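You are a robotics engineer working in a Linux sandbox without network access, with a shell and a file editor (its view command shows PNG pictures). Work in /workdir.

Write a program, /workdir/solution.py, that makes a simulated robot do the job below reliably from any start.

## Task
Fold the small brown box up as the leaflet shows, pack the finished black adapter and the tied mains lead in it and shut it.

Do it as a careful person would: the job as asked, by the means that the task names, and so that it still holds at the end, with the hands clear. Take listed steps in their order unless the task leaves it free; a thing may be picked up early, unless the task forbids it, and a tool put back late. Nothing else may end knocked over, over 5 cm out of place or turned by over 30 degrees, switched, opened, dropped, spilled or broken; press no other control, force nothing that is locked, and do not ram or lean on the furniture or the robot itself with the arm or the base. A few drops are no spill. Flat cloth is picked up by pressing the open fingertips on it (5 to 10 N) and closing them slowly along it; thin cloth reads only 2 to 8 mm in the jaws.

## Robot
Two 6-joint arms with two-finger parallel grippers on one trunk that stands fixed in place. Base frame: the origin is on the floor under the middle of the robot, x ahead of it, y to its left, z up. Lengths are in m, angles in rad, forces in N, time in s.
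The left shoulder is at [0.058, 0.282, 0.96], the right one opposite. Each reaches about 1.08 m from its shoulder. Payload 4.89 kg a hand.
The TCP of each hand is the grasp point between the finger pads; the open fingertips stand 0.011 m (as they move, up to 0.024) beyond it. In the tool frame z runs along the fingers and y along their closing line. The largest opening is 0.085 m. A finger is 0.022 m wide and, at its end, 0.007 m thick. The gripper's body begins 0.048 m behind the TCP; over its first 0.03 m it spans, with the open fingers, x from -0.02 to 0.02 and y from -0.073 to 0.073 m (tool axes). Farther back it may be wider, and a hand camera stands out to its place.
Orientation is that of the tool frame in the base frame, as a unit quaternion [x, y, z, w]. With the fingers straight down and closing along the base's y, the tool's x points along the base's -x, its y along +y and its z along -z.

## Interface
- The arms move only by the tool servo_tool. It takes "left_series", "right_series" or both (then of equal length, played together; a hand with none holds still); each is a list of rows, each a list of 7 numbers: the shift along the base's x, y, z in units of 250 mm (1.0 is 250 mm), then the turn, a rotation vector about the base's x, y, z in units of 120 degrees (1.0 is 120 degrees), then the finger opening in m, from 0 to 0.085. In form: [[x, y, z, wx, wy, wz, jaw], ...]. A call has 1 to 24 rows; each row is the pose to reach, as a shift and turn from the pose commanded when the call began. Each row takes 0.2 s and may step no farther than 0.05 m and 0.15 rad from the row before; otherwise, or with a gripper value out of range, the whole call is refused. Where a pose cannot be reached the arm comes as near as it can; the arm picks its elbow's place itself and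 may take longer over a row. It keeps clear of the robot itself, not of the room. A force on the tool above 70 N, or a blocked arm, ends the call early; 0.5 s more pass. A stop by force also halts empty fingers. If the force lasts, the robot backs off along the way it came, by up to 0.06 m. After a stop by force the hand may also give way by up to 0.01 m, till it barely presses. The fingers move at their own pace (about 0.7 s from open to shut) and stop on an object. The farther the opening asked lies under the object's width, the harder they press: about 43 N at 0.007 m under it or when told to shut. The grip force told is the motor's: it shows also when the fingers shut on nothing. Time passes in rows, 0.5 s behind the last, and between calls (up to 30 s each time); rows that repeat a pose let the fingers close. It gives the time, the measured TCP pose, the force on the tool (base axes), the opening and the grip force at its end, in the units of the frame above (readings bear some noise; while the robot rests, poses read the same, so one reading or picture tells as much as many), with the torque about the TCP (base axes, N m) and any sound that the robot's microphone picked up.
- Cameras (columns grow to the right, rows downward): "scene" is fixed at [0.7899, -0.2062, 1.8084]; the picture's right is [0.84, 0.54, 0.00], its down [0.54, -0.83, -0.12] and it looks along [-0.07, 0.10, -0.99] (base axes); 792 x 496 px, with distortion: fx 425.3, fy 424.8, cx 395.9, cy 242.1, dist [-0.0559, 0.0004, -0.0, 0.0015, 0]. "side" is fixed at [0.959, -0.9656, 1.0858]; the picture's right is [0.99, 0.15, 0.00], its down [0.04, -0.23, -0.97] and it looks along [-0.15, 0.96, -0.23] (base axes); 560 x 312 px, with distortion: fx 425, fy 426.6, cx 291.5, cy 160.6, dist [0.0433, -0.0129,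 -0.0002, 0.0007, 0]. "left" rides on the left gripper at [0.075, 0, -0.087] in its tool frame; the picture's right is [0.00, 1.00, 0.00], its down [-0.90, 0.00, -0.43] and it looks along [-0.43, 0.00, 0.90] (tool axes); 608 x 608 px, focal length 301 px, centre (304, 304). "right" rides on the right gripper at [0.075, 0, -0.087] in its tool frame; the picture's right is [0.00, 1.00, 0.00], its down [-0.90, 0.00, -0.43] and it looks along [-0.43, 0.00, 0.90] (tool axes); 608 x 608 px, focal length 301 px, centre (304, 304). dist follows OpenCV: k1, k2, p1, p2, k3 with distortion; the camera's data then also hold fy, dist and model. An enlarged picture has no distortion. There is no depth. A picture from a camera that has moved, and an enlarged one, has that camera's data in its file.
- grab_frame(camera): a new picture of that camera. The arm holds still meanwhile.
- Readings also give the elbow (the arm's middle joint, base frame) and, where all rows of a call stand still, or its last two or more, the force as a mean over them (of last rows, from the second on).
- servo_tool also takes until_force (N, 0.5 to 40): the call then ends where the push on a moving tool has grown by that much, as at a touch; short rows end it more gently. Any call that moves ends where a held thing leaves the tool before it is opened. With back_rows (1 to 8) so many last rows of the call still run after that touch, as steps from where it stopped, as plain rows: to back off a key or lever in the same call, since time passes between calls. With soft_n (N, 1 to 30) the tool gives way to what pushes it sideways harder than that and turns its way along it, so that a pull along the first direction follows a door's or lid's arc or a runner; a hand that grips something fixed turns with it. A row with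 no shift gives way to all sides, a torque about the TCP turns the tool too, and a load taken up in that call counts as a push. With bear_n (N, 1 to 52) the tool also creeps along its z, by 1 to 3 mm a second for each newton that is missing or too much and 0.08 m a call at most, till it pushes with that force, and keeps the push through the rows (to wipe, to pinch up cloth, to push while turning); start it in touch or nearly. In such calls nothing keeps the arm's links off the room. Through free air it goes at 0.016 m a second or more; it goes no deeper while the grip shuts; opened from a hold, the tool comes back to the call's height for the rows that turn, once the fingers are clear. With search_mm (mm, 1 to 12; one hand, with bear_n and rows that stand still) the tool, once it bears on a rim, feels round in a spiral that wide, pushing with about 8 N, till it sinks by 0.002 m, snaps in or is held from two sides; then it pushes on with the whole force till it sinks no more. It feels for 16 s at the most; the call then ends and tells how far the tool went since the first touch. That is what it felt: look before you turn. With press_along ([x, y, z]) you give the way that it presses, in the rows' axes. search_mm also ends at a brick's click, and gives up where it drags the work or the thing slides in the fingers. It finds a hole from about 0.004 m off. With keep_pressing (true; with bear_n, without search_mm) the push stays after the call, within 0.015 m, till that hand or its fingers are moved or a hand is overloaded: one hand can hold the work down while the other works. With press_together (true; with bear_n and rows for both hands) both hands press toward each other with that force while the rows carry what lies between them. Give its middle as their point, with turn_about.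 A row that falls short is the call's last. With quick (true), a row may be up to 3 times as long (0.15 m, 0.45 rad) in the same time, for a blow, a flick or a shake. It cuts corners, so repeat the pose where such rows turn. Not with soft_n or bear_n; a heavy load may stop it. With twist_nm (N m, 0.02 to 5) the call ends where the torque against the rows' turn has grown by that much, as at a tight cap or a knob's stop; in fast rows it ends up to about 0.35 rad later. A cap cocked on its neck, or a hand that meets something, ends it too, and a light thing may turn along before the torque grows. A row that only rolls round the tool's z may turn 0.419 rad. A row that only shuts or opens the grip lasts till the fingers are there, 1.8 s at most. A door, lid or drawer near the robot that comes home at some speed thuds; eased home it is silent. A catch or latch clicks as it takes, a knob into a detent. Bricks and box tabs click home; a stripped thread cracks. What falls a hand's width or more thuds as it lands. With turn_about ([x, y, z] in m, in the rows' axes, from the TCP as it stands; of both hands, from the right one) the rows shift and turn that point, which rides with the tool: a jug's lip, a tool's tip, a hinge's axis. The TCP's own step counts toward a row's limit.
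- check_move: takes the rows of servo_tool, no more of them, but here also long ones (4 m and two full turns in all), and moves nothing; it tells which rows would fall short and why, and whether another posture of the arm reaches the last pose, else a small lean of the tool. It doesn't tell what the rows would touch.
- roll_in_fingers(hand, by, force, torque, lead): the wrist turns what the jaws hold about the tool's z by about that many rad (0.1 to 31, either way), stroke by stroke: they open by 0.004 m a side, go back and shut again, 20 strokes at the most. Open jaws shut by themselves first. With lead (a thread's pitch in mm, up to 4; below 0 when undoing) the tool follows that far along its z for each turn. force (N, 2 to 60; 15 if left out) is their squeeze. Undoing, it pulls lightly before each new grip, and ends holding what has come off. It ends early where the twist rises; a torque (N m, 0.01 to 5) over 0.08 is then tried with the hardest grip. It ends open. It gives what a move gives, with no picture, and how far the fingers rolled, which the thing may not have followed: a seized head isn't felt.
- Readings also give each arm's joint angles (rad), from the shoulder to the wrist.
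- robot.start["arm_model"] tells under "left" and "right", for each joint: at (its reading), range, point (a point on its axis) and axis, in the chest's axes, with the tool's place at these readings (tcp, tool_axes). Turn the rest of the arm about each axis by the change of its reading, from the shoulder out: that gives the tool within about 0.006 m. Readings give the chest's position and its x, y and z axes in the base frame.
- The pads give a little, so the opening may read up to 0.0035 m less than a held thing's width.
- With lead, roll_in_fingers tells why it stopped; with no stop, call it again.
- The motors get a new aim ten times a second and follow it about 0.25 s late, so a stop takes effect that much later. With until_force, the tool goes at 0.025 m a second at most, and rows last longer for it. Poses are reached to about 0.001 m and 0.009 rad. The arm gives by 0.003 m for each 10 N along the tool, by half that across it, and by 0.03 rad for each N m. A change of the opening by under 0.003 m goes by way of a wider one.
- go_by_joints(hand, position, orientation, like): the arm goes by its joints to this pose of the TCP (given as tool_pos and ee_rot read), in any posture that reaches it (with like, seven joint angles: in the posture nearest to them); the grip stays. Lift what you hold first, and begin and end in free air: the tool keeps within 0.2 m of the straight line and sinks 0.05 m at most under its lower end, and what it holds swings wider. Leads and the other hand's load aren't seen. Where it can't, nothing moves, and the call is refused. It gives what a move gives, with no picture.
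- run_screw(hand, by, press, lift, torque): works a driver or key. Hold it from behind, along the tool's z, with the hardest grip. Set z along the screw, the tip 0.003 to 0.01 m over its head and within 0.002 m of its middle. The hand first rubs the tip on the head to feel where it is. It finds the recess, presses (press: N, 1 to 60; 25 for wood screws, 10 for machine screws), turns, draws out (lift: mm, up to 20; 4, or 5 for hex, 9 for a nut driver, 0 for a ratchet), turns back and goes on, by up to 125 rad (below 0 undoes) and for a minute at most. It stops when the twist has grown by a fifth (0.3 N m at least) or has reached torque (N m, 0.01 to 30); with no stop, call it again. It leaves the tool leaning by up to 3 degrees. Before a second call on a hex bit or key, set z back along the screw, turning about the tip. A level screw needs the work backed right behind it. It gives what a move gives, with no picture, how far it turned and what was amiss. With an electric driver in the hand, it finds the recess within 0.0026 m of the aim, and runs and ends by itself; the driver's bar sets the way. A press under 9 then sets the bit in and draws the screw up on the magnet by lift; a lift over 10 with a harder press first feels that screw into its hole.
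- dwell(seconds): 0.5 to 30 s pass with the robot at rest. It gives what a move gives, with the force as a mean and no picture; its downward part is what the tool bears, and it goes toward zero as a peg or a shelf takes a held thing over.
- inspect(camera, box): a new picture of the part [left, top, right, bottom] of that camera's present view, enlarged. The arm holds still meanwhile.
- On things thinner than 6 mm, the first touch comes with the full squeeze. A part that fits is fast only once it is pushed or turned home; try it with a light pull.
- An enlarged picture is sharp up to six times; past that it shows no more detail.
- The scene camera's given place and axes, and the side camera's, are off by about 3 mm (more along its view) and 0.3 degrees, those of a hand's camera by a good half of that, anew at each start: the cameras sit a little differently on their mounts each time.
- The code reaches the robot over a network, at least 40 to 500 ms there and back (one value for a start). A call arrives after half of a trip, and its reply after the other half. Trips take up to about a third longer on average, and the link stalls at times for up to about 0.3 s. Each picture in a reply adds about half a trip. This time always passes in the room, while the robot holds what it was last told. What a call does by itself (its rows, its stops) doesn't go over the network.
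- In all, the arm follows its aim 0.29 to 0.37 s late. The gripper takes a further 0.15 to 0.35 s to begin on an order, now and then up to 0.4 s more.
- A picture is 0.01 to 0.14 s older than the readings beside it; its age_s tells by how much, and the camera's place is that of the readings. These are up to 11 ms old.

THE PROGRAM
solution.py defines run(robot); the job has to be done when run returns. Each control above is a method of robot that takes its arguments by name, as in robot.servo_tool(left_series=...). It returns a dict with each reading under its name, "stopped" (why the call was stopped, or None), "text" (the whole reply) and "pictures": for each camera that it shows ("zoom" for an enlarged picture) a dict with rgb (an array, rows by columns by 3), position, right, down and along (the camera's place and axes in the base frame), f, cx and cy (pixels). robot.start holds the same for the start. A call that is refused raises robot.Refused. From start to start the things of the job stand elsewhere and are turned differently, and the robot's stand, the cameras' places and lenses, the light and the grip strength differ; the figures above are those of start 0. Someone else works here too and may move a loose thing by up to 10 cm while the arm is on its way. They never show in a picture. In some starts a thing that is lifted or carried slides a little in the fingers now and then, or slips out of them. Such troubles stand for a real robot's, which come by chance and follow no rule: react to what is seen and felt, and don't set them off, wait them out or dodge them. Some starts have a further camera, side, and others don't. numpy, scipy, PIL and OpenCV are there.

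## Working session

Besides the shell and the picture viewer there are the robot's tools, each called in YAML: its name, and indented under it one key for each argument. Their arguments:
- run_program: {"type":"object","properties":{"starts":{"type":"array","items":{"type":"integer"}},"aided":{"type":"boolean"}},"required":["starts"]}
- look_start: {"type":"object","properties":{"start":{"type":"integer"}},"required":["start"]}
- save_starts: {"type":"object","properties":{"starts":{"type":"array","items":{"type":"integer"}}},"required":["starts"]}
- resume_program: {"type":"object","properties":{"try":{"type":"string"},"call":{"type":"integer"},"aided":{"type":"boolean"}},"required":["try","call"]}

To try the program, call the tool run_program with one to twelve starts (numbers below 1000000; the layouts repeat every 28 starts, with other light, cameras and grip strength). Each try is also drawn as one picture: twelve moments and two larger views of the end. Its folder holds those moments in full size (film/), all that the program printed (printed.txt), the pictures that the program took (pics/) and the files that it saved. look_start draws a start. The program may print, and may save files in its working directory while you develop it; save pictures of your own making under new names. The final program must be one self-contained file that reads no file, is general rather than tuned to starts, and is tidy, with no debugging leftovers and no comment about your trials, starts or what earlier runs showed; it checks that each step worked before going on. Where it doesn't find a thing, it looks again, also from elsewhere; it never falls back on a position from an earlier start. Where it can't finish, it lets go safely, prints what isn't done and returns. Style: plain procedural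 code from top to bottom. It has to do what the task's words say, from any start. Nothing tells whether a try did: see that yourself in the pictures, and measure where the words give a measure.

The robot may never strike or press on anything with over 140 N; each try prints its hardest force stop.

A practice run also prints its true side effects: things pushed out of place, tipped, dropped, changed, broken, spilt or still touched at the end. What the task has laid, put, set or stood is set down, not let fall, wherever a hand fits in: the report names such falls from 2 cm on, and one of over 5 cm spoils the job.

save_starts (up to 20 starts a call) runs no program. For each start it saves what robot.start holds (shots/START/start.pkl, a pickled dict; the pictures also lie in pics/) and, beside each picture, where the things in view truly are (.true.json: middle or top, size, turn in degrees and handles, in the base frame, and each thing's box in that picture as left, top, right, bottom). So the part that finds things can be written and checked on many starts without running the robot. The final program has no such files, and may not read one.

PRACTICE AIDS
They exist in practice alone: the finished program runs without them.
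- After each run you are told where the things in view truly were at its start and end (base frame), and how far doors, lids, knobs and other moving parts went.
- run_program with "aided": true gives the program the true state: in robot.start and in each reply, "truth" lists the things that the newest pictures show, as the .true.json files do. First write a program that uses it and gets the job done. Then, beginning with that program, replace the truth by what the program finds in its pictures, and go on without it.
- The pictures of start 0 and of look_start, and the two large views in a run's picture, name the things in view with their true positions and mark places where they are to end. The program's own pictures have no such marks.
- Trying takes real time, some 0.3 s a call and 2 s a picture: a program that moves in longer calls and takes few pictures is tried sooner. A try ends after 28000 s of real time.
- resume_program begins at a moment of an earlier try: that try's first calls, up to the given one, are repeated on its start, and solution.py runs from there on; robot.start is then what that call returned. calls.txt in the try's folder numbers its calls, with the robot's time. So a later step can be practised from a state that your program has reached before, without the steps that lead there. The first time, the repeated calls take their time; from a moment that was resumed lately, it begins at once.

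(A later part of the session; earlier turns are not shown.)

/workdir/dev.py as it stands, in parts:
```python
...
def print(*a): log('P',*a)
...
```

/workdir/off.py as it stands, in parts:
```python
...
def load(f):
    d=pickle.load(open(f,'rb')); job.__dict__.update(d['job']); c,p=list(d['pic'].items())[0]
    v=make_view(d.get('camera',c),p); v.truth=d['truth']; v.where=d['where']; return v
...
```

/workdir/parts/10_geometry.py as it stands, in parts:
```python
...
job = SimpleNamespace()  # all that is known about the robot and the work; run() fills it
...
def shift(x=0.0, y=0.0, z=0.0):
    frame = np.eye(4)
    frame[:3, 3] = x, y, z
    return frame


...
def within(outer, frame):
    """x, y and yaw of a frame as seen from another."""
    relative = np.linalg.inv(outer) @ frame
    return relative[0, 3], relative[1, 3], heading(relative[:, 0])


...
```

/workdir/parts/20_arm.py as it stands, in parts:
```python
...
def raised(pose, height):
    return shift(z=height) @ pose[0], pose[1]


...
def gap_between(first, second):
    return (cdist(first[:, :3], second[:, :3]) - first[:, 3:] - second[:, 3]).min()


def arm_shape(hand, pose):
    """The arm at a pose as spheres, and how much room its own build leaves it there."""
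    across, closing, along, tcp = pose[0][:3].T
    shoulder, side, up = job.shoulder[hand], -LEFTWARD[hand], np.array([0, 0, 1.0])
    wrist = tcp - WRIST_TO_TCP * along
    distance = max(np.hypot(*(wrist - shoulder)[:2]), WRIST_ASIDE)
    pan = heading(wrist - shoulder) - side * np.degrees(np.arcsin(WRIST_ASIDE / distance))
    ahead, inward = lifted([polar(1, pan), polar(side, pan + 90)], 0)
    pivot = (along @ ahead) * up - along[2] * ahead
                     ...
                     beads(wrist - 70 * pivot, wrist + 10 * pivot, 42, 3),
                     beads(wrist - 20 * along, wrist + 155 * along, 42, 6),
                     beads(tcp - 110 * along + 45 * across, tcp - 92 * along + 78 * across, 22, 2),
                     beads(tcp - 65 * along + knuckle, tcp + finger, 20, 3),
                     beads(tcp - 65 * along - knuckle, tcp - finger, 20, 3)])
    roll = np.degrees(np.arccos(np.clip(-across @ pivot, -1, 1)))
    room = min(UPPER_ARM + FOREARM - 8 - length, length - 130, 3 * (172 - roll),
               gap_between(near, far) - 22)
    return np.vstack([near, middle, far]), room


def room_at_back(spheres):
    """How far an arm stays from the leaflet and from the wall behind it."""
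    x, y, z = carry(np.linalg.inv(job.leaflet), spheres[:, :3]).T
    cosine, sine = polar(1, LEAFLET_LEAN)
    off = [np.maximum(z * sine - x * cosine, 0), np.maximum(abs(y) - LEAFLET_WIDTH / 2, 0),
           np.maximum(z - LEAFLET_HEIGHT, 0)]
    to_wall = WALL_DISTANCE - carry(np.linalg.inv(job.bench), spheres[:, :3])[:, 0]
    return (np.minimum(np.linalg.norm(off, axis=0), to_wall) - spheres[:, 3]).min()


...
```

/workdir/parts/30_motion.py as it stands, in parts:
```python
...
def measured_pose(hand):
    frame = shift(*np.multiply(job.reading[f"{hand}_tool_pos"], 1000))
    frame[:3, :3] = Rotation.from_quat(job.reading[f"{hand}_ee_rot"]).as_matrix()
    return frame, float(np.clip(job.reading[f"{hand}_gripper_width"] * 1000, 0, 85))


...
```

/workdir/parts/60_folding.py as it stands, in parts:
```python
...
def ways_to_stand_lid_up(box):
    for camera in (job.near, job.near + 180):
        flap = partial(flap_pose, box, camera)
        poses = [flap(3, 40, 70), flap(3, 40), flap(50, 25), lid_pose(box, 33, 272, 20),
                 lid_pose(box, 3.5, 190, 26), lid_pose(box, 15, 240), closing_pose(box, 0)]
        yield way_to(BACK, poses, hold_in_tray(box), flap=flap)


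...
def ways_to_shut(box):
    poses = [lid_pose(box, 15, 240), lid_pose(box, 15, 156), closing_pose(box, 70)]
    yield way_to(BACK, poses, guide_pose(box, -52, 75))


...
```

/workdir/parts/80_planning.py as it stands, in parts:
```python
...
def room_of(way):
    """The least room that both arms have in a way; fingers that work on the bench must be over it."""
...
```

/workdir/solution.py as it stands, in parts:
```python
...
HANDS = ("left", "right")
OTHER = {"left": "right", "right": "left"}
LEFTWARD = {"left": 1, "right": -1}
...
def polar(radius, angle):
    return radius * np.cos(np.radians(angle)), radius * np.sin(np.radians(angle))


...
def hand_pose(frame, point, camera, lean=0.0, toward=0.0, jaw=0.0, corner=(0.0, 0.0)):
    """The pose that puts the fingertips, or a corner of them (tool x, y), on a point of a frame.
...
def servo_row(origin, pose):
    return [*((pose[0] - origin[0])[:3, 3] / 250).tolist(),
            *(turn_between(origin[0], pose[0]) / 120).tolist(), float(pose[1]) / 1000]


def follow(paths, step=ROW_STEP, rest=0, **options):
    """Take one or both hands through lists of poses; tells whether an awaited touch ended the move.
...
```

```bash
cd /workdir && ./sm.sh 038 200
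```

```text
22:10:46
== 038_start18
.. RS96; B slid to [200 -30 12]. LS96; LS90; RS91; LS92; RS91; FW48 IW=12(1); <click, click> FW90; BW33; BW2; Cl+[-1 -1 -0] T lead [250 410 31]. B slid to [170 90 -12]. LW93; RW91; e1.3 FL74; BW29; Ca+[-2 -1 0] T adapter [9 4 0]. Ca+[-1 -1 1].; Cl+[1 -1 -0] T lead [7 37 -0]. Cl+[-2 1 3].; BW90 LID=92(84);
P The box is folded, packed and shut.
== 038_start19
.. RS96; Cl+[-0 -2 -1] T lead [34 411 37]. B slid to [170 60 -0]. LS95; LS92; RS92; LS90; RS91; FW48 IW=12(2); <click, click> FW90; BW33; BW2; LW92; RW93; FL74;
   ! 234 670 f>stand_lid_up  l [ 0. 298.9 55.6] F[ 1.1 -0.2 0. ] j0.1 BW=29 LID=0 left hand out of reach, approached as far as the arm can: row 11 (row 11: the arm would meet the robot's body; short b
   ! 235 671 look_from>travel  l [ -0.5 299.2 58.7] F[-1.1 0.4 0.7] j0.1 r [-1.5 1. 28.1] F[-0. -0.7 -0.2] j0.1  left hand out of reach, approached as far as the arm can: row 1 (row 1: the arm would m
 BW29
   ! 238 675 look_from>travel  l [ -1.8 298.5 58.7] F[-1.1 -0.9 -0.6] j0.1 r [-1.9 -0.3 48. ] F[0.4 0.8 0.8] j0.1  left hand out of reach, approached as far as the arm can: row 1 (row 1: the arm would
   ! 242 678 hover_and_look>travel  l [ -1.8 298.5 58.7] F[ 1. -0.1 0.3] j0.1 r [-1.7 -0.1 61.7] F[0.1 0.1 0.4] j0.1  left hand out of reach, approached as far as the arm can: row 1 (row 1: the arm wo
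 Ca-
   ! 244 680 look_from>travel  l [ -1.8 298.5 58.7] F[ 0.7 -0.3 0.5] j0.1 r [-1.9 -0.3 69.9] F[ 0.2 -0.2 -0.3] j0.1  left hand out of reach, approached as far as the arm can: row 1 (row 1: the arm wou
   ! 248 683 look_from>travel  l [ -2. 298.5 58.7] F[ 0.2 -0.2 0.3] j0.1 r [-2.4 -0.9 74.9] F[ 0.2 0.2 -0.4] j0.1  left hand out of reach, approached as far as the arm can: row 1 (row 1: the arm would
   ! 252 686 hover_and_look>travel  l [ -1.9 298.4 58.7] F[-0.3 0.7 -1. ] j0.1 r [-1.9 -0. 78.9] F[ 0.2 -0.4 0.4] j0.1  left hand out of reach, approached as far as the arm can: row 1 (row 1: the arm 
 Ca-
   ! 254 688 look_from>travel  l [ -1.9 298.4 58.7] F[0.1 0.4 0.4] j0.1 r [-2.1 -1.3 81.5] F[-0.2 0.4 0.8] j0.1  left hand out of reach, approached as far as the arm can: row 1 (row 1: the arm would m
   ! 258 691 hover_and_look>travel  l [ -1.8 298.5 58.7] F[1.3 0.4 0.5] j0.1 r [-2.2 -1.2 83.5] F[ 0.1 -0.2 -0.2] j0.1  left hand out of reach, approached as far as the arm can: row 1 (row 1: the arm 
 Ca-;
P Trouble as I tried to pack the adapter: the adapter was not found
   ! 260 693 f>let_go  l [ -1.8 298.5 58.7] F[-0.4 0.4 -0.3] j0.1  left hand out of reach, approached as far as the arm can: row 1 (row 1: the arm would meet the robot's body; short by 0.013 m and 0.0
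   ! 261 694 f>let_go  l [ -1.8 298.5 58.7] F[-0.8 0.4 0.7] j0.1  left hand out of reach, approached as far as the arm can: row 1 (row 1: the arm would meet the robot's body; short by 0.027 m and 0.0 
   ! 263 697 look_from>travel  l [ -1.8 298.5 58.7] F[-0.6 -0.7 -0.7] j0.1 r [ -0.4 -24.4 149.3] F[-0. -0.3 0. ] j0.1  left hand out of reach, approached as far as the arm can: row 1 (row 1: the arm w
.
   ! 266 700 hover_and_look>travel  l [ -1.5 298.4 58.7] F[-0.1 1.1 0.2] j0.1 r [ -0.1 -24.5 149.3] F[ 0.4 0.6 -0.1] j0.1  left hand out of reach, approached as far as the arm can: row 1 (row 1: the a
 Ca-
   ! 268 702 look_from>travel  l [ -1.5 298.4 58.7] F[-0.1 -0.5 0. ] j0.1 r [ -0.1 -24.5 149.3] F[-0.2 0.2 0.1] j0.1  left hand out of reach, approached as far as the arm can: row 1 (row 1: the arm wo
   ! 272 705 hover_and_look>travel  l [ -1.5 298.4 58.7] F[ 0.5 -0.1 1.6] j0.1 r [ -0.1 -24.5 149.3] F[-0.1 0.2 0.1] j0.1  left hand out of reach, approached as far as the arm can: row 1 (row 1: the a
 Ca-
   ! 274 706 look_from>travel  l [ -1.5 298.4 58.7] F[-0.6 0.4 -0.3] j0.1 r [ -0.1 -24.5 149.4] F[0.2 0.5 0.3] j0.1  left hand out of reach, approached as far as the arm can: row 1 (row 1: the arm wou
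   ! 278 710 hover_and_look>travel  l [ -1.5 298.4 58.7] F[ 0.4 -0.3 -0.2] j0.1 r [ -0.1 -24.5 149.3] F[-0.5 -0.1 0.2] j0.1  left hand out of reach, approached as far as the arm can: row 1 (row 1: the
 Ca-
   ! 280 711 look_from>travel  l [ -1.5 298.4 58.7] F[0.9 0.2 1.2] j0.1 r [ -0.1 -24.5 149.3] F[0.6 0.1 0. ] j0.1  left hand out of reach, approached as far as the arm can: row 1 (row 1: the arm would
   ! 284 715 hover_and_look>travel  l [ -1.5 298.4 58.7] F[-0.1 -0.4 0.4] j0.1 r [ -0.1 -24.5 149.3] F[-0.5 -0.2 -0.2] j0.1  left hand out of reach, approached as far as the arm can: row 1 (row 1: the
 Ca-
   ! 286 716 look_from>travel  l [ -1.5 298.4 58.7] F[ 0.1 0.5 -0.6] j0.1 r [ -0.1 -24.5 149.4] F[ 0.2 0.5 -0.6] j0.1  left hand out of reach, approached as far as the arm can: row 1 (row 1: the arm w
   ! 290 720 hover_and_look>travel  l [ -1.5 298.4 58.7] F[-0.4 -0.4 0.4] j0.1 r [ -0.1 -24.5 149.3] F[-0.8 -0.5 0.4] j0.1  left hand out of reach, approached as far as the arm can: row 1 (row 1: the 
 Ca-
P Trouble as I tried to pack the adapter: the adapter was not found
   ! 292 721 f>let_go  l [ -1.5 298.4 58.7] F[ 0.6 -0.1 -0.3] j0.1  left hand out of reach, approached as far as the arm can: row 1 (row 1: the arm would meet the robot's body; short by 0.014 m and 0.
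   ! 293 722 f>let_go  l [ -1.5 298.4 58.7] F[-0.1 -0.1 0.1] j0.1  left hand out of reach, approached as far as the arm can: row 1 (row 1: the arm would meet the robot's body; short by 0.027 m and 0.0
   ! 295 725 look_from>travel  l [ -1.5 298.3 58.7] F[-0.4 0.4 1.2] j0.1 r [ -0.8 -47.7 213.8] F[-0.5 0.5 -0.5] j0.1  left hand out of reach, approached as far as the arm can: row 1 (row 1: the arm wo
.
   ! 298 729 hover_and_look>travel  l [ -0.9 298.8 58.7] F[ 0.4 0.3 -0.6] j0.1 r [ -0.7 -47.3 213.9] F[-0.4 -0.1 -1.1] j0.1  left hand out of reach, approached as far as the arm can: row 1 (row 1: the
 Ca-
   ! 300 730 look_from>travel  l [ -0.9 298.8 58.7] F[0.5 0.2 0. ] j0.1 r [ -0.7 -47.3 213.9] F[-0.2 -0.8 0.2] j0.1  left hand out of reach, approached as far as the arm can: row 1 (row 1: the arm wou
   ! 304 734 hover_and_look>travel  l [ -1. 298.7 58.7] F[1.3 0.1 0. ] j0.1 r [ -0.7 -47.3 213.9] F[-0.6 -0.1 -0.5] j0.1  left hand out of reach, approached as far as the arm can: row 1 (row 1: the ar
 Ca-
   ! 306 736 look_from>travel  l [ -0.9 298.8 58.7] F[ 0.7 -0.6 0. ] j0.1 r [ -0.7 -47.3 213.9] F[0.4 1. 0.1] j0.1  left hand out of reach, approached as far as the arm can: row 1 (row 1: the arm woul
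   ! 310 739 hover_and_look>travel  l [ -1. 298.7 58.7] F[ 0.2 0.5 -0.6] j0.1 r [ -0.7 -47.3 213.9] F[-0.1 0.8 0.1] j0.1  left hand out of reach, approached as far as the arm can: row 1 (row 1: the ar
 Ca-
   ! 312 740 look_from>travel  l [ -0.9 298.8 58.7] F[ 1. -0. 0.5] j0.1 r [ -0.7 -47.3 213.9] F[-0.7 0.1 -0.5] j0.1  left hand out of reach, approached as far as the arm can: row 1 (row 1: the arm wou
   ! 316 744 hover_and_look>travel  l [ -1. 298.7 58.7] F[0.3 0.1 0. ] j0.1 r [ -0.7 -47.3 213.9] F[-0.4 0.2 0.8] j0.1  left hand out of reach, approached as far as the arm can: row 1 (row 1: the arm 
 Ca-
   ! 318 746 look_from>travel  l [ -0.9 298.8 58.7] F[ 0.1 -0.3 0.5] j0.1 r [ -0.7 -47.3 213.9] F[ 0.2 -0.2 0.4] j0.1  left hand out of reach, approached as far as the arm can: row 1 (row 1: the arm w
   ! 322 749 hover_and_look>travel  l [ -1. 298.7 58.7] F[ 0.4 -0.1 -0.3] j0.1 r [ -0.7 -47.3 213.9] F[0.8 0.1 0.8] j0.1  left hand out of reach, approached as far as the arm can: row 1 (row 1: the ar
 Ca-
P Trouble as I tried to pack the adapter: the adapter was not found
   ! 324 750 f>let_go  l [ -1. 298.7 58.7] F[ 0.3 0.4 -0.5] j0.1  left hand out of reach, approached as far as the arm can: row 1 (row 1: the arm would meet the robot's body; short by 0.014 m and 0.0 
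   ! 325 752 f>let_go  l [ -1. 298.7 58.7] F[-0.7 -0.1 -0.8] j0.1  left hand out of reach, approached as far as the arm can: row 1 (row 1: the arm would meet the robot's body; short by 0.028 m and 0.0
   ! 327 754 look_from>travel  l [ -1. 298.7 58.7] F[ 0.1 -0.1 -0.8] j0.1 r [ -0.3 -71.6 280.7] F[-0.6 -0.5 0. ] j0.1  left hand out of reach, approached as far as the arm can: row 1 (row 1: the arm w
.
   ! 330 758 hover_and_look>travel  l [ -1.2 298.7 58.7] F[-0.1 0.1 0.4] j0.1 r [ -0.5 -71.7 280.8] F[-0.6 0.4 0.3] j0.1  left hand out of reach, approached as far as the arm can: row 1 (row 1: the ar
 Ca-
   ! 332 760 look_from>travel  l [ -1.2 298.7 58.7] F[0.6 0.8 0.9] j0.1 r [ -0.5 -71.6 280.8] F[-0.2 0.1 -0.7] j0.1  left hand out of reach, approached as far as the arm can: row 1 (row 1: the arm wou
   ! 336 763 hover_and_look>travel  l [ -1.2 298.7 58.7] F[-0.3 0.6 0.3] j0.1 r [ -0.5 -71.6 280.8] F[-0.2 -1. 0. ] j0.1  left hand out of reach, approached as far as the arm can: row 1 (row 1: the ar
 Ca-
   ! 338 765 look_from>travel  l [ -1.1 298.7 58.7] F[-0.7 0.7 0. ] j0.1 r [ -0.5 -71.7 280.8] F[-0.3 0.6 0.8] j0.1  left hand out of reach, approached as far as the arm can: row 1 (row 1: the arm wou
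   ! 342 768 hover_and_look>travel  l [ -1.2 298.7 58.7] F[-0.5 -0.2 -0.3] j0.1 r [ -0.5 -71.7 280.8] F[-0.8 0.9 0.2] j0.1  left hand out of reach, approached as far as the arm can: row 1 (row 1: the 
 Ca-
   ! 344 770 look_from>travel  l [ -1.1 298.7 58.7] F[ 0.1 -0.2 -0.5] j0.1 r [ -0.5 -71.7 280.8] F[0.1 0.1 0.5] j0.1  left hand out of reach, approached as far as the arm can: row 1 (row 1: the arm wo
   ! 348 773 hover_and_look>travel  l [ -1.2 298.7 58.7] F[0.8 0.8 0.3] j0.1 r [ -0.5 -71.7 280.8] F[ 0.6 0.3 -0.6] j0.1  left hand out of reach, approached as far as the arm can: row 1 (row 1: the ar
 Ca-
   ! 350 775 look_from>travel  l [ -1.1 298.7 58.7] F[-0.1 -0.6 -0.2] j0.1 r [ -0.5 -71.6 280.8] F[-0.9 -0.8 0.1] j0.1  left hand out of reach, approached as far as the arm can: row 1 (row 1: the arm 
   ! 354 779 hover_and_look>travel  l [ -1.2 298.7 58.7] F[ 0.6 -0.3 0. ] j0.1 r [ -0.5 -71.6 280.7] F[-0.6 -0.4 1. ] j0.1  left hand out of reach, approached as far as the arm can: row 1 (row 1: the 
 Ca-
P Trouble as I tried to pack the adapter: the adapter was not found
   ! 356 780 f>let_go  l [ -1.1 298.7 58.7] F[-0.7 0.4 1.3] j0.1  left hand out of reach, approached as far as the arm can: row 1 (row 1: the arm would meet the robot's body; short by 0.014 m and 0.0 
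   ! 357 781 f>let_go  l [ -1.1 298.7 58.7] F[ 1.3 -0.5 0.3] j0.1  left hand out of reach, approached as far as the arm can: row 1 (row 1: the arm would meet the robot's body; short by 0.027 m and 0.0
   ! 358 782 look_from>travel  l [ -1.1 298.7 58.7] F[-0.6 0. -0.2] j0.1 r [ -0.5 -71.7 280.8] F[0.4 0.1 0.5] j0.1  left hand out of reach, approached as far as the arm can: row 1 (row 1: the arm woul
.
   ! 361 786 hover_and_look>travel  l [ -1. 298.6 58.7] F[ 0.2 -0.4 0.3] j0.1 r [ -0.6 -71.6 280.8] F[-0.1 -0.5 -0.4] j0.1  left hand out of reach, approached as far as the arm can: row 1 (row 1: the 
 Ca-
   ! 363 788 look_from>travel  l [ -1. 298.6 58.7] F[ 0.2 0.1 -0.6] j0.1 r [ -0.6 -71.8 280.8] F[ 0.1 -0.1 0.5] j0.1  left hand out of reach, approached as far as the arm can: row 1 (row 1: the arm wo
   ! 367 791 hover_and_look>travel  l [ -1. 298.7 58.7] F[-1.3 -0.3 0.9] j0.1 r [ -0.6 -71.6 280.8] F[-0.5 0.2 -0.3] j0.1  left hand out of reach, approached as far as the arm can: row 1 (row 1: the a
 Ca-
   ! 369 793 look_from>travel  l [ -1. 298.6 58.7] F[-0.1 -0.3 -0.6] j0.1 r [ -0.6 -71.6 280.8] F[ 0.1 -0.8 0. ] j0.1  left hand out of reach, approached as far as the arm can: row 1 (row 1: the arm w
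   ! 373 796 hover_and_look>travel  l [ -1. 298.6 58.7] F[ 0.6 -0.3 0.5] j0.1 r [ -0.5 -71.7 280.8] F[ 0.1 -0.6 0.5] j0.1  left hand out of reach, approached as far as the arm can: row 1 (row 1: the a
 Ca-
   ! 375 798 look_from>travel  l [ -1. 298.7 58.7] F[-0.1 0.7 0.1] j0.1 r [ -0.6 -71.6 280.8] F[ 0.5 -0.1 -0.3] j0.1  left hand out of reach, approached as far as the arm can: row 1 (row 1: the arm wo
   ! 379 802 hover_and_look>travel  l [ -1. 298.6 58.7] F[-0.7 1.1 0.8] j0.1 r [ -0.7 -71.7 280.8] F[0.1 0.1 0.3] j0.1  left hand out of reach, approached as far as the arm can: row 1 (row 1: the arm 
 Ca-
   ! 381 803 look_from>travel  l [ -1. 298.7 58.7] F[-0.4 0.6 0.1] j0.1 r [ -0.6 -71.6 280.8] F[-0.6 -0.8 -0.2] j0.1  left hand out of reach, approached as far as the arm can: row 1 (row 1: the arm wo
   ! 385 807 hover_and_look>travel  l [ -1. 298.6 58.7] F[-0.4 -0.3 -0.2] j0.1 r [ -0.7 -71.7 280.8] F[0.4 0.1 0. ] j0.1  left hand out of reach, approached as far as the arm can: row 1 (row 1: the ar
 Ca-
P Stopped: could not pack the adapter. Not done: pack the adapter, pack the lead, shut the lid.
   ! 387 808 <module>>let_go  l [ -1. 298.7 58.7] F[-0.3 0.5 -0.3] j0.1  left hand out of reach, approached as far as the arm can: row 1 (row 1: the arm would meet the robot's body; short by 0.014 m a
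   ! 388 809 <module>>let_go  l [ -1. 298.6 58.7] F[-0.3 -1. -0.7] j0.1  left hand out of reach, approached as far as the arm can: row 1 (row 1: the arm would meet the robot's body; short by 0.028 m a
== 038_start2
.. LS96; B slid to [160 30 -12]. RS96; LS92; RS91; LS90; RS92; FW47; <click, click> e1.3 FW90 WT=87(19); WT=87(20); WT=87(23); e1.5 WT=87(29); e1.8 WT=87(32); e1.5 WT=87(33); e2.0 WT=87(35); e1.8 WT=87(35) Ca+[-1 0 -2] T adapter [10 4 0] e1.7 WT=87(36) Ca+[-0 -2 2] e1.6 WT=87(36); Cl+[-1 1 -0]
   ! 258 697 set_down>travel  l [ 35.6 299.2 161.2] F[-0.1 0.6 -0.8] j0.0  stopped in row 8 (left hand): the held thing left the tool; the commanded pose is now the measured one
P Trouble as I tried to pack the lead: stopped in row 8 (left hand): the held thing left the tool; the commanded pose is now the measured one
 e1.9 WT=87(36) Cl+[2 0 -0] Cl+[-2 -0 -0] T lead [7 37 -0] e2.2 WT=87(36) Cl+[-4 -1 -2] e2.3 WT=87(37); e2.8 WT=87(36) FL=87(95);
P The box is folded, packed and shut.
== 038_start20
.. LS96; B slid to [170 -0 -12]. RS95; LS92; RS92; LS91; RS92; Ca+[-2 -1 1] T adapter [114 -280 -33]. FW48 IW=13(2); <click, click> FW90; BW33; BW2; LW91; RW92; FL74; BW28; Ca+[-2 -1 1] T adapter [10 4 -0]. Ca+[-2 0 -2].; Cl+[-1 -5 -7] T lead [7 37 0] e1.3 Cl+[-1 1 3].; BW90;
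P The box is folded, packed and shut.
== 038_start21
 a0.81. LS96; RS96; LS91; RS92; LS91; RS92; Ca+[-1 -0 -1]
   ! 106 302 set_down>travel  r [ -70.2 -308.4 50.1] F[-0.4 0.4 -0.4] j0.0  stopped in row 4 (right hand): the held thing left the tool; the commanded pose is now the measured one
P Trouble as I tried to raise the front wall: stopped in row 4 (right hand): the held thing left the tool; the commanded pose is now the measured one
 FW0 Ca+[-1 1 -2] T adapter [-69 -310 -90]. FW47; B slid to [170 0 -12]. Ca+[-2 -1 -1] T adapter [ 91 -314 -78]. <click, click> FW90; BW32; BW1; LW91; RW93; e1.3 FL76; BW29; Ca+[-0 -2 2] T adapter [9 4 -0]. Ca+[-2 -0 -3].; Cl+[-1 1 2] T lead [7 37 -0]. Cl+[-1 -0 3].; BW90;
P The box is folded, packed and shut.
== 038_start22
.. LS96; RS95; LS92; RS92; LS89; RS92; B slid to [170 0 -12]. FW48; <click, click> FW90 WT=87(95); BW33; BW1; LW93; RW92; FL74; BW28;. Ca+[-1 0 -2] T adapter [10 4 0]. Ca+[-3 -1 -3].; Cl+[1 -1 -1]
   ! 259 735 set_down>travel  l [-23.2 158.5 180.1] F[-0.9 1.7 1.4] j0.0 FL=74 heard: thud | stopped in row 16 (left hand): the held thing left the tool; the commanded pose is now the measured one
P Trouble as I tried to pack the lead: stopped in row 16 (left hand): the held thing left the tool; the commanded pose is now the measured one
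. Cl+[1 -2 -1]
P Trouble as I tried to pack the lead: the lead met something on its way down
 BW=5(19) Cl+[0 -2 -0]
P Trouble as I tried to pack the lead: the lead met something on its way down
 a0.84 BW=1(13) FL=13(71) RW=92(101) Cl+[-3 -1 2]
P Trouble as I tried to pack the lead: the fingers met something on their way down to the lead
 FL=14(71)
P Stopped: could not pack the lead. Not done: pack the lead, shut the lid.
== 038_start24
.. LS94; Cl+[-0 1 1] T lead [ 82 416 -133]. B slid to [160 90 -12]. RS96; LS92; RS91; LS91; RS92; FW48 IW=12(3); <click, click> FW90 WT=87(95); BW32; BW2; LW92; RW93; FL73; BW28;. Ca+[-1 -1 -1] T adapter [10 4 -0]. Ca+[-2 -0 -1].; Cl+[-1 -0 -0] T lead [7 37 0]. Cl+[-2 0 0].; BW88 LID=93(84) FL=87(95);
P The box is folded, packed and shut.
== 038_start25
.. Ca+[-0 0 -1] LS96; Cl+[-1 -2 -1] T lead [-125 356 91]. B slid to [170 0 -12]. RS95; LS92; RS92; LS91; RS91; FW49; <click, click> FW90 WT=87(29); e2.1 WT=87(31); WT=87(34); WT=87(35); e1.5 WT=87(35); WT=87(36); WT=87(37); Ca+[-1 0 -1] T adapter [10 4 -0] WT=87(37) Ca+[-2 1 -2] e1.3 WT=87(37); Cl+[-1 -3 -3] T lead [7 37 0] WT=87(37) Cl+[-0 1 3] e1.5 WT=87(37); e1.3 WT=87(38) FL=87(95);
P The box is folded, packed and shut.
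== 038_start26
.. LS96; RS96 RB=-40(-29); LS91 RB=-40(-30); RS92; LS91; RS92; FW48;
   ! 118 345 f>roll_front_wall  l [ 0.3 -172. 63.8] F[0.1 0.1 0. ] j30.5  left hand out of reach, approached as far as the arm can: row 2 (row 2: the arm would meet the robot's body; short by 0.015 m 
 <click, click> FW90; Ca+[0 -0 -2] T adapter [270 259 55]. B slid to [160 -0 180]. BW33; BW1; LW92; RW92; FL73; BW28; Ca+[-0 0 -2]
P Trouble as I tried to pack the adapter: the fingers did not close on the adapter
. Ca+[-1 -1 -1] T adapter [9 4 0]. Ca+[-2 -0 -4] e1.3; Cl+[-2 0 0] T lead [7 37 0]. Cl+[-1 0 3].; BW88 FL=88(78);
P The box is folded, packed and shut.
== 038_start27
.. LS95; B slid to [160 -60 -12]. RS96; LS92; RS92; LS91; RS91; FW48; <click, click> FW90 WT=87(95); BW33; BW2; LW93; RW93; WT=87(96); WT=87(97); WT=87(97) Ca+[-2 -2 -0] T adapter [10 4 -0] WT=87(97) Ca+[-0 -1 -1] WT=87(97); Cl+[-1 2 -0]
P Trouble as I tried to pack the lead: the fingers did not close on the lead
 WT=87(97) Cl+[271 -130 145]
P Trouble as I tried to pack the lead: the fingers did not close on the lead
 WT=87(97) Cl-[271 -130 145]
P Trouble as I tried to pack the lead: the lead is no longer where it was
 WT=87(98) Cl-[271 -130 145]
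P Trouble as I tried to pack the lead: the lead is no longer where it was
 WT=87(98)
P Stopped: could not pack the lead. Not done: pack the lead, shut the lid.
```

```bash
cd /workdir && ls runs/038_start19 | head -20; grep -n "^23[3-5]\|^26[01]" runs/038_start19/calls.txt | cut -c1-400; python3 - <<'P'
import pickle,numpy as np
np.set_printoptions(precision=3,suppress=True,linewidth=200)
d=pickle.load(open('runs/038_start19/p236.pkl','rb'))
print(d['job']['reading']['text'])
print(d['job']['shoulder'])
P
cat off.py
```

```text
calls.txt
film
film.png
log.txt
p001.pkl
p002.pkl
p003.pkl
p007.pkl
p008.pkl
p010.pkl
p011.pkl
p013.pkl
p014.pkl
p016.pkl
p017.pkl
p031.pkl
p032.pkl
p034.pkl
p043.pkl
p044.pkl
233:233 666.8 s servo_tool
234:234 669.9 s servo_tool
235:235 671.0 s servo_tool
260:260 692.7 s servo_tool
261:261 693.8 s servo_tool
t: 671.0
left_tool_pos: [0.414, 0.1905, 0.8174]
left_ee_rot: [0.356, 0.87, -0.128, 0.317]
left_contact_force: [-1.1, -0.5, 0.7]
left_ft_torque: [0.04, -0.01, -0.02]
left_gripper_width: 0.0001
left_gripper_force: 30.6
left_joint angles: [-0.056, 0.442, 0.0, 2.784, 3.742, 1.077, -0.7]
left_elbow: [0.2428, 0.4202, 1.3446]
left hand out of reach, approached as far as the arm can: row 1 (row 1: the arm would meet the robot's body; short by 0.035 m and 0.0 rad)
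right_tool_pos: [0.6428, -0.0358, 0.7909]
right_ee_rot: [0.911, -0.373, -0.162, -0.066]
right_contact_force: [0.5, -0.5, -0.2]
right_ft_torque: [-0.01, -0.01, -0.04]
right_gripper_width: 0.0001
right_gripper_force: 30.2
right_joint angles: [0.283, 0.761, 0.0, 1.443, 2.026, 1.267, -2.108]
right_elbow: [0.3408, -0.3329, 1.2652]
left joints allow a turn about the tool's z of: [2.269, 0.0]
right joints allow a turn about the tool's z of: [5.061, -0.873]
chest position: [-0.0001, -0.0, 0.9601]
chest axes: [[1.0, 0.0, 0.0001], [0.0, 1.0, 0.0], [-0.0001, 0.0, 1.0]]
{'left': array([ 60.1, 420. , 960. ]), 'right': array([  60.1, -420. ,  960. ])}
import glob,time,sys,pickle
from lay import truth,start
exec(compile(''.join(open(f).read() for f in sorted(glob.glob('parts/[1-8]*.py'))),'sol','exec'))
np.set_printoptions(precision=1,suppress=True,linewidth=200)
def setup(i):
    s=start(i); job.reading=s; job.mount_error={c:np.eye(4) for c in('left','right','scene')}
    job.shoulder={h:(np.array(s['arm_model'][h]['point'][0])+s['chest position'])*1000 for h in HANDS}
    return s
def load(f):
    d=pickle.load(open(f,'rb')); job.__dict__.update(d['job']); c,p=list(d['pic'].items())[0]
    v=make_view(d.get('camera',c),p); v.truth=d['truth']; v.where=d['where']; return v
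def true_thing(T,n):
    t=T['finished black adapter' if n=='adapter' else 'tied mains lead']
    return placed(t['centre'][0]*1000,t['centre'][1]*1000,t['yaw']+90*(n=='adapter'),740)@shift(10.7 if n=='adapter' else 8)
def true_box(T):
    M={'lid':(0,176.7),'lid flap':(0,259.2),'inner wall':(0,-150.2),'front wall':(0,-90),'back wall':(0,90.3)}
    A=[(0,0)];B=[T['small brown box']['centre'][:2]]
    for n,p in {'left side':(-86,0),'right side':(86,0),'back wall':(0,62.2),'front wall':(0,-62.2)}.items():
        if n in T: A.append(p);B.append(T[n]['pivot'][:2])
    for n,p in M.items():
        if n in T and T[n]['centre'][2]<0.743 and abs(T[n]['now'])<2: A.append(p);B.append(T[n]['centre'][:2])
    za=np.array(A)@[1,1j];zb=np.array(B)@[1000,1000j]
    a=np.angle(((zb-zb.mean())*np.conj(za-za.mean())).sum()); o=zb.mean()-za.mean()*np.exp(1j*a)
    return placed(o.real,o.imag,np.degrees(a),740)
```

View /workdir/runs/038_start19/film.png

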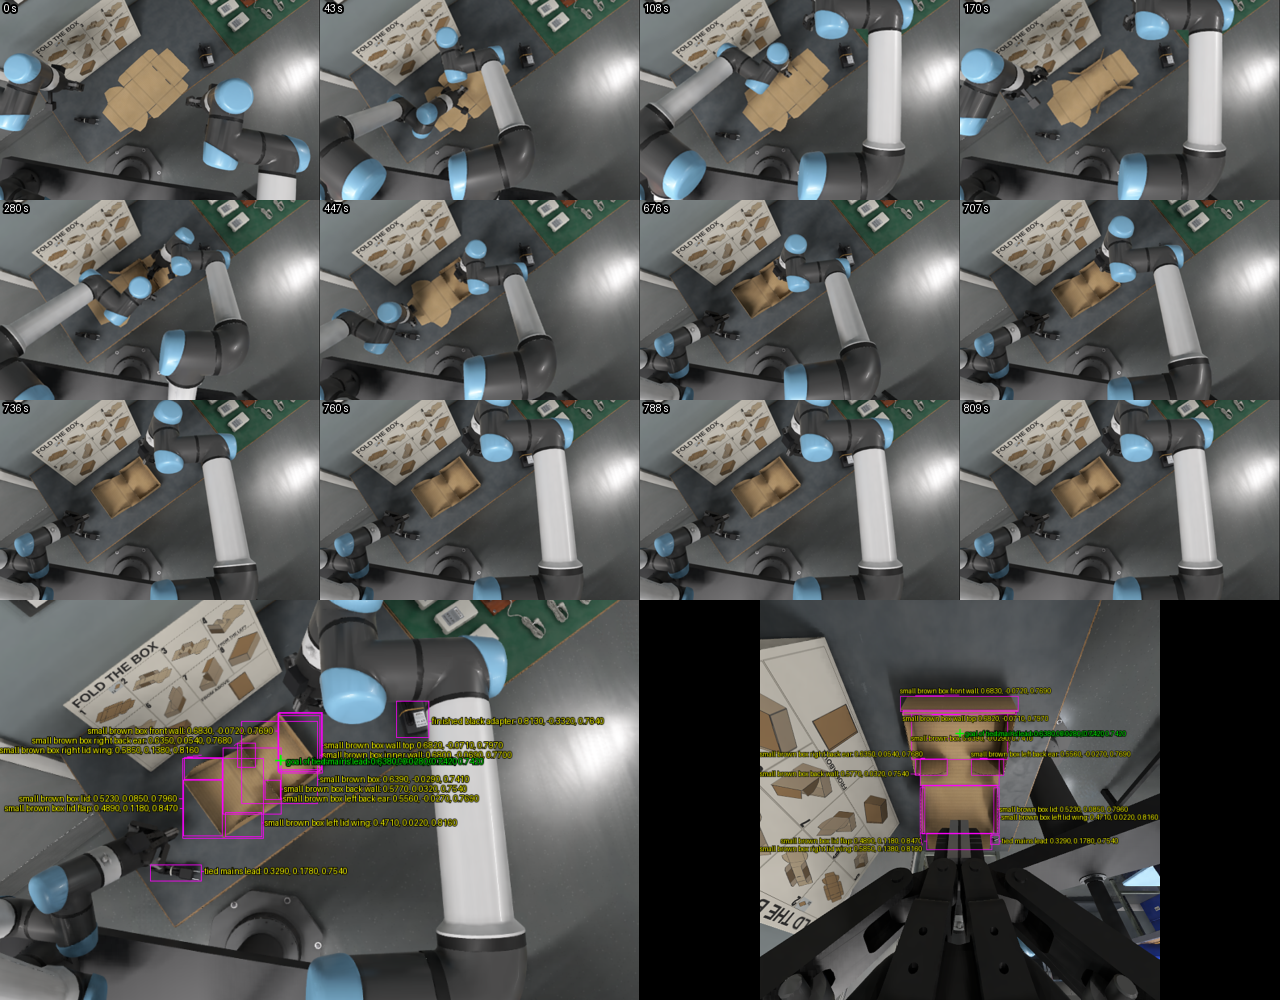

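```bash
cd /workdir && cat > t9.py <<'P'
from off import *
v=load('runs/038_start19/p236.pkl')
import inspect
src=''.join(open(f).read() for f in ['parts/20_arm.py'])
a=src.index('def arm_shape'); b=src.index('def room_at_back')
exec(src[a:b].replace('def arm_shape','def arm_dbg').replace('return np.vstack([near, middle, far]), room','return length,roll,gap_between(near,far)-22,np.unravel_index((cdist(near[:, :3], far[:, :3]) - near[:, 3:] - far[:, 3]).argmin(),(18,22)),forearm_end-shoulder'))
p=measured_pose('left')
for h in (0,20,50,100): print(h,arm_dbg('left',raised(p,h)))
for w in ways_to_stand_lid_up(job.box): print(room_of(w),[round(arm_shape('left',q)[1]) for q in w.poses])
for w in ways_to_shut(job.box): print(room_of(w),[round(arm_shape('left',q)[1]) for q in w.poses])
print(within(job.bench,job.box@shift(y=52)))
P
python3 t9.py; grep -h "robot's body" runs/0[23]*/log.txt | grep -v "298\.\|299\." | cut -c1-200 | head -30; ls runs | head -30; grep -l check_move src/* 2>/dev/null
```

```text
0 (np.float64(148.80278232296982), np.float64(40.02366631050364), np.float64(22.565702415443468), (np.int64(3), np.int64(0)), array([148.4,   8.1,  -6.5]))
20 (np.float64(149.2694674252826), np.float64(40.02366631050364), np.float64(20.36956861106995), (np.int64(3), np.int64(0)), array([148.4,   8.1,  13.5]))
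50 (np.float64(154.88716125936023), np.float64(40.02366631050364), np.float64(22.06265867054202), (np.int64(3), np.int64(0)), array([148.4,   8.1,  43.5]))
100 (np.float64(175.6069401217075), np.float64(40.02366631050364), np.float64(37.336080092500055), (np.int64(3), np.int64(0)), array([148.4,   8.1,  93.5]))
14.370120152331026 [164, 165, 154, 128, 105, 14, 228]
14.370120152331026 [157, 160, 154, 128, 105, 14, 228]
14.370120152331026 [14, 103, 260]
(np.float64(176.9554080804124), np.float64(56.86016669214678), np.float64(0.7206113716920668))
chk -13 own -13 right hand would fall short: row 18, 19 (row 18: the arm would meet the robot's body; short by 0.046 m and 0.0 rad; another posture of the arm reaches
chk -21 own -21 right hand would fall short: row 11, 12 (row 11: the arm would meet the robot's body; short by 0.035 m and 0.035 rad; another posture of the arm reach
chk -11 own -11 right hand would fall short: row 17, 18 (row 17: the arm would meet the robot's body; short by 0.05 m and 0.0 rad; no clear posture reaches the last p
chk -11 own -11 right hand would fall short: row 18, 19, 20 (row 18: the arm would meet the robot's body; short by 0.008 m and 0.017 rad; no clear posture reaches the
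chk -11 own -11 right hand would fall short: row 18, 19 (row 18: the arm would meet the robot's body; short by 0.083 m and 0.0 rad; another posture of the arm reaches
chk -21 own -21 right hand would fall short: row 18, 19 (row 18: the arm would meet the robot's body; short by 0.129 m and 0.0 rad; another posture of the arm reaches
chk -19 own -19 right hand would fall short: row 17, 18 (row 17: the arm would meet the robot's body; short by 0.064 m and 0.0 rad; another posture of the arm reaches
chk -12 own -12 right hand would fall short: row 18, 19 (row 18: the arm would meet the robot's body; short by 0.068 m and 0.0 rad; another posture of the arm reaches
chk -25 own -25 right hand would fall short: row 19, 20 (row 19: the arm would meet the robot's body; short by 0.074 m and 0.0 rad; another posture of the arm reaches
chk -27 own -27 right hand would fall short: row 19, 20 (row 19: the arm would meet the robot's body; short by 0.072 m and 0.0 rad; another posture of the arm reaches
chk -25 own -25 right hand would fall short: row 19, 20 (row 19: the arm would meet the robot's body; short by 0.07 m and 0.0 rad; another posture of the arm reaches 
chk -13 own -13 right hand would fall short: row 18, 19 (row 18: the arm would meet the robot's body; short by 0.045 m and 0.0 rad; another posture of the arm reaches
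chk -21 own -21 right hand would fall short: row 11, 12 (row 11: the arm would meet the robot's body; short by 0.036 m and 0.035 rad; another posture of the arm reach
chk -10 own -10 right hand would fall short: row 18, 19 (row 18: the arm would meet the robot's body; short by 0.048 m and 0.0 rad; no clear posture reaches the last 
chk -11 own -11 right hand would fall short: row 18, 19, 20 (row 18: the arm would meet the robot's body; short by 0.005 m and 0.017 rad; no clear posture reaches the
chk -11 own -11 right hand would fall short: row 18, 19 (row 18: the arm would meet the robot's body; short by 0.075 m and 0.0 rad; no clear posture reaches the last 
chk -21 own -21 right hand would fall short: row 18, 19 (row 18: the arm would meet the robot's body; short by 0.054 m and 0.0 rad; another posture of the arm reaches
chk -19 own -19 right hand would fall short: row 17, 18 (row 17: the arm would meet the robot's body; short by 0.062 m and 0.0 rad; another posture of the arm reaches
chk -12 own -12 right hand would fall short: row 18, 19 (row 18: the arm would meet the robot's body; short by 0.05 m and 0.0 rad; no clear posture reaches the last p
chk -25 own -25 right hand would fall short: row 19, 20 (row 19: the arm would meet the robot's body; short by 0.073 m and 0.0 rad; another posture of the arm reaches
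chk -27 own -27 right hand would fall short: row 19, 20 (row 19: the arm would meet the robot's body; short by 0.071 m and 0.0 rad; another posture of the arm reaches
chk -25 own -25 right hand would fall short: row 19, 20 (row 19: the arm would meet the robot's body; short by 0.069 m and 0.0 rad; another posture of the arm reaches
chk -13 own -13 right hand would fall short: row 17, 18 (row 17: the arm would meet the robot's body; short by 0.046 m and 0.0 rad; another posture of the arm reaches
chk -6 own -6 right hand would fall short: row 17, 18 (row 17: the arm would meet the robot's body; short by 0.089 m and 0.0 rad; no clear posture reaches the last 
chk 9 own 9 right hand would fall short: row 11 (row 11: the arm would meet the robot's body; short by 0.021 m and 0.0 rad; no clear posture reaches the last pose
chk 13 own 13 right hand would fall short: row 18, 19 (row 18: the arm would meet the robot's body; short by 0.013 m and 0.0 rad; no clear posture reaches the last 
chk 7 own 7 right hand would fall short: row 11 (row 11: the arm would meet the robot's body; short by 0.019 m and 0.0 rad; no clear posture reaches the last pose
chk -11 own -11 right hand would fall short: row 17, 18 (row 17: the arm would meet the robot's body; short by 0.049 m and 0.0 rad; no clear posture reaches the last 
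chk -11 own -11 right hand would fall short: row 10, 11 (row 10: the arm would meet the robot's body; short by 0.005 m and 0.017 rad; no clear posture reaches the las
chk -11 own -11 right hand would fall short: row 17, 18 (row 17: the arm would meet the robot's body; short by 0.066 m and 0.0 rad; no clear posture reaches the last 
003_start0
004_start14
005_start14
006_start14
007_start14
008_start14
009_start14
010_start14
011_start14
012_start14
013_start14
014_start14
015_start14
016_start14
017_start14
018_start14
019_start14
020_start14
020_start42
020_start70
021_start14
022_start14
023_start14
024_start14
025_start14
026_start16
026_start2
026_start26
026_start3
026_start8
```

```bash
cd /workdir && cat > cal_run.py <<'P'
import pickle
def run(robot):
    start=robot.start
    job.robot, job.reading, job.clicked, job.load = robot, start, False, None
    job.shoulder = {hand: np.add(start["arm_model"][hand]["point"][0], start["chest position"]) * 1000 for hand in HANDS}
    job.aim = {hand: measured_pose(hand) for hand in HANDS}
    rng=np.random.default_rng(int(abs(start['left_tool_pos'][0]*1e4+start['right_tool_pos'][1]*1e5)))
    out=[]
    for hand in HANDS:
        s=LEFTWARD[hand]
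        follow({hand:[hand_pose(np.eye(4),(650,s*350,1100),180,jaw=85)],OTHER[hand]:[hand_pose(np.eye(4),(450,-s*750,1100),180,jaw=85)]},rest=2)
        n=0
        while n<220:
            az=s*rng.uniform(-70,25); lean=rng.choice([0,20,30,40,40,40,45,60,rng.uniform(0,60)])
            toward=az+180+rng.uniform(-120,120); cam=toward+rng.choice([0,0,90,-90,rng.uniform(-180,180)])
            z=rng.choice([745,760,800,rng.uniform(745,950),rng.uniform(745,1100)]); jaw=rng.choice([0,30,85])
            P=lambda r:hand_pose(np.eye(4),(*(job.shoulder[hand][:2]+polar(r,az)),z),cam,lean,toward,jaw)
            rs=np.arange(800,150,-5); rooms=np.array([arm_shape(hand,P(r))[1] for r in rs])
            k=rooms.argmax()
            if rooms[k]<70 or not (rooms[k:]<70).any(): continue
            r0=rs[k+np.argmax(rooms[k:]<70)]+10
            poses=[P(r0-9*i) for i in range(24)]
            n+=1
            try: t=robot.check_move(**{hand+'_series':[servo_row(job.aim[hand],p) for p in poses]})['text']
            except robot.Refused as e: t='REF '+str(e)
            out.append((hand,dict(job.shoulder),poses,t,dict(az=az,lean=lean,toward=toward,cam=cam,z=z,jaw=jaw)))
    pickle.dump(out,open('cal.pkl','wb'))
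P
cat parts/[1-8]*.py cal_run.py > solution.py; python3 -m py_compile solution.py && echo ok
```

```text
ok
```

run_program:
  starts: [19,2]
  aided: true

```text
start 19: the program crashed; ended at 49 s after 222 calls; force stops 1, the hardest at 70 N; side effects: none; picture: runs/039_start19/film.png
truly, at the start (base frame, m): small brown box middle [0.635, -0.093, 0.741], turned 53.0 degrees; finished black adapter middle [0.813, -0.332, 0.764], turned 111.0 degrees; small brown box inside top [0.634, -0.092, 0.742], turned 53.0 degrees; tied mains lead middle [0.4, 0.196, 0.754], turned 92.0 degrees; leaflet middle [0.764, 0.202, 0.883], turned -43.0 degrees; small brown box right lid wing middle [0.555, 0.098, 0.741], turned to 0.0 degrees (shut 90.0, open 0.0); small brown box lid flap middle [0.429, 0.064, 0.741], turned to -0.0 degrees (shut 90.0, open 0.0); small brown box right back ear middle [0.633, 0.051, 0.741], turned to 0.0 degrees (shut 90.0, open 0.0); line lamp switch rocker middle [0.767, 0.343, 1.193], turned to 7.0 degrees (shut -7.0, open 7.0); small brown box lid middle [0.494, 0.014, 0.741], turned to -0.0 degrees (shut 90.0, open 0.0); small brown box left side middle [0.565, -0.184, 0.741], turned to -0.0 degrees (shut 90.0, open 0.0); small brown box left front ear middle [0.636, -0.237, 0.741], turned to -0.0 degrees (shut 90.0, open 0.0); small brown box back wall middle [0.563, -0.038, 0.741], turned to -0.0 degrees (shut 90.0, open 0.0); small brown box left back ear middle [0.495, -0.129, 0.741], turned to 0.0 degrees (shut 90.0, open 0.0); small brown box right side middle [0.704, -0.002, 0.741], turned to -0.0 degrees (shut 90.0, open 0.0); small brown box left lid wing middle [0.429, -0.066, 0.741], turned to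 0.0 degrees (shut 90.0, open 0.0)
truly, at the end (base frame, m): small brown box middle [0.635, -0.093, 0.741], turned 53.0 degrees; finished black adapter middle [0.813, -0.332, 0.764], turned 111.0 degrees; small brown box inside top [0.634, -0.092, 0.742], turned 53.0 degrees; tied mains lead middle [0.4, 0.196, 0.754], turned 92.0 degrees; line lamp switch rocker middle [0.767, 0.343, 1.193], turned to 7.0 degrees (shut -7.0, open 7.0); leaflet middle [0.764, 0.202, 0.883], turned -43.0 degrees
truly, parts that move: small brown box right lid wing turns from 90 (shut) to 0 (open) degrees: 0 at the start, 0 to 0 on the way, 0 at the end; small brown box lid flap turns from 90 (shut) to 0 (open) degrees: -0 at the start, -0 to -0 on the way, -0 at the end; small brown box right back ear turns from 90 (shut) to 0 (open) degrees: 0 at the start, 0 to 0 on the way, 0 at the end; line lamp switch rocker turns from -7 (shut) to 7 (open) degrees: 7 at the start, 7 to 7 on the way, 7 at the end; small brown box lid turns from 90 (shut) to 0 (open) degrees: -0 at the start, -0 to -0 on the way, -0 at the end; small brown box left side turns from 90 (shut) to 0 (open) degrees: -0 at the start, -0 to -0 on the way, -0 at the end; small brown box left front ear turns from 90 (shut) to 0 (open) degrees: -0 at the start, -0 to -0 on the way, -0 at the end; small brown box back wall turns from 90 (shut) to 0 (open) degrees: -0 at the start, -0 to -0 on the way, -0 at the end
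Traceback (most recent call last):
  File "solution.py", line 1553, in run
    follow({hand:[hand_pose(np.eye(4),(650,s*350,1100),180,jaw=85)],OTHER[hand]:[hand_pose(np.eye(4),(450,-s*750,1100),180,jaw=85)]},rest=2)
    ~~~~~~^^^^^^^^^^^^^^^^^^^^^^^^^^^^^^^^^^^^^^^^^^^^^^^^^^^^^^^^^^^^^^^^^^^^^^^^^^^^^^^^^^^^^^^^^^^^^^^^^^^^^^^^^^^^^^^^^^^^^^^^^^^^^^^^^^
  File "solution.py", line 344, in follow
    raise Setback(stopped)
<run_path>.Setback: stopped in row 6 (left hand): the force on the tool passed its limit at 70 N (the readings are from after the stop); the commanded pose is now the measured one

start 2: the program crashed; ended at 24 s after 222 calls; force stops 1, the hardest at 70 N; side effects: staff door leaf is still touched; picture: runs/039_start2/film.png
truly, at the start (base frame, m): small brown box middle [0.677, 0.073, 0.741], turned 82.0 degrees; finished black adapter middle [0.993, -0.192, 0.764], turned 74.0 degrees; small brown box inside top [0.676, 0.073, 0.742], turned 82.0 degrees; tied mains lead middle [0.561, 0.328, 0.754], turned 20.0 degrees; line lamp switch rocker middle [0.838, 0.413, 1.193], turned to 7.0 degrees (shut -7.0, open 7.0); small brown box left back ear middle [0.574, -0.028, 0.741], turned to 0.0 degrees (shut 90.0, open 0.0); small brown box left lid wing middle [0.485, -0.006, 0.741], turned to 0.0 degrees (shut 90.0, open 0.0); small brown box left side middle [0.662, -0.04, 0.741], turned to -0.0 degrees (shut 90.0, open 0.0); small brown box right back ear middle [0.604, 0.198, 0.741], turned to 0.0 degrees (shut 90.0, open 0.0); small brown box right lid wing middle [0.512, 0.199, 0.741], turned to 0.0 degrees (shut 90.0, open 0.0); small brown box right side middle [0.692, 0.186, 0.741], turned to -0.0 degrees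 (shut 90.0, open 0.0); small brown box left front ear middle [0.751, -0.051, 0.741], turned to -0.0 degrees (shut 90.0, open 0.0); small brown box back wall middle [0.588, 0.085, 0.741], turned to -0.0 degrees (shut 90.0, open 0.0); small brown box lid middle [0.502, 0.096, 0.741], turned to -0.0 degrees (shut 90.0, open 0.0); small brown box right front ear middle [0.78, 0.174, 0.741], turned to -0.0 degrees (shut 90.0, open 0.0); small brown box lid flap middle [0.421, 0.107, 0.741], turned to -0.0 degrees (shut 90.0, open 0.0)
truly, at the end (base frame, m): small brown box middle [0.677, 0.073, 0.741], turned 82.0 degrees; finished black adapter middle [0.993, -0.192, 0.764], turned 74.0 degrees; small brown box inside top [0.676, 0.073, 0.742], turned 82.0 degrees; tied mains lead middle [0.561, 0.328, 0.754], turned 20.0 degrees; line lamp switch rocker middle [0.838, 0.413, 1.193], turned to 7.0 degrees (shut -7.0, open 7.0); door middle [0.334, 0.969, 0.999], turned to -0.0 degrees (shut 0.0, open 100.0)
truly, parts that move: line lamp switch rocker turns from -7 (shut) to 7 (open) degrees: 7 at the start, 7 to 7 on the way, 7 at the end; small brown box left back ear turns from 90 (shut) to 0 (open) degrees: 0 at the start, 0 to 0 on the way, 0 at the end; small brown box left lid wing turns from 90 (shut) to 0 (open) degrees: 0 at the start, 0 to 0 on the way, 0 at the end; small brown box left side turns from 90 (shut) to 0 (open) degrees: -0 at the start, -0 to -0 on the way, -0 at the end; small brown box right back ear turns from 90 (shut) to 0 (open) degrees: 0 at the start, 0 to 0 on the way, 0 at the end; small brown box right lid wing turns from 90 (shut) to 0 (open) degrees: 0 at the start, 0 to 0 on the way, 0 at the end; small brown box right side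 turns from 90 (shut) to 0 (open) degrees: -0 at the start, -0 to -0 on the way, -0 at the end; small brown box left front ear turns from 90 (shut) to 0 (open) degrees: -0 at the start, -0 to -0 on the way, -0 at the end
Traceback (most recent call last):
  File "solution.py", line 1553, in run
    follow({hand:[hand_pose(np.eye(4),(650,s*350,1100),180,jaw=85)],OTHER[hand]:[hand_pose(np.eye(4),(450,-s*750,1100),180,jaw=85)]},rest=2)
    ~~~~~~^^^^^^^^^^^^^^^^^^^^^^^^^^^^^^^^^^^^^^^^^^^^^^^^^^^^^^^^^^^^^^^^^^^^^^^^^^^^^^^^^^^^^^^^^^^^^^^^^^^^^^^^^^^^^^^^^^^^^^^^^^^^^^^^^^
  File "solution.py", line 344, in follow
    raise Setback(stopped)
<run_path>.Setback: stopped in row 9 (left hand): the force on the tool passed its limit at 70 N (the readings are from after the stop); the commanded pose is now the measured one
```

```bash
cd /workdir && python3 - <<'P'
s=open('cal_run.py').read()
a=s.index("        follow({hand"); b=s.index("        n=0")
s=s[:a]+"        follow({'left':[hand_pose(np.eye(4),(520,380,1100),180,jaw=85)],'right':[hand_pose(np.eye(4),(600,-500,1100),180,jaw=85)]},rest=2)\n"+s[b:]
open('cal_run.py','w').write(s)
P
cat parts/[1-8]*.py cal_run.py > solution.py; python3 -m py_compile solution.py && echo ok
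```

```text
ok
```

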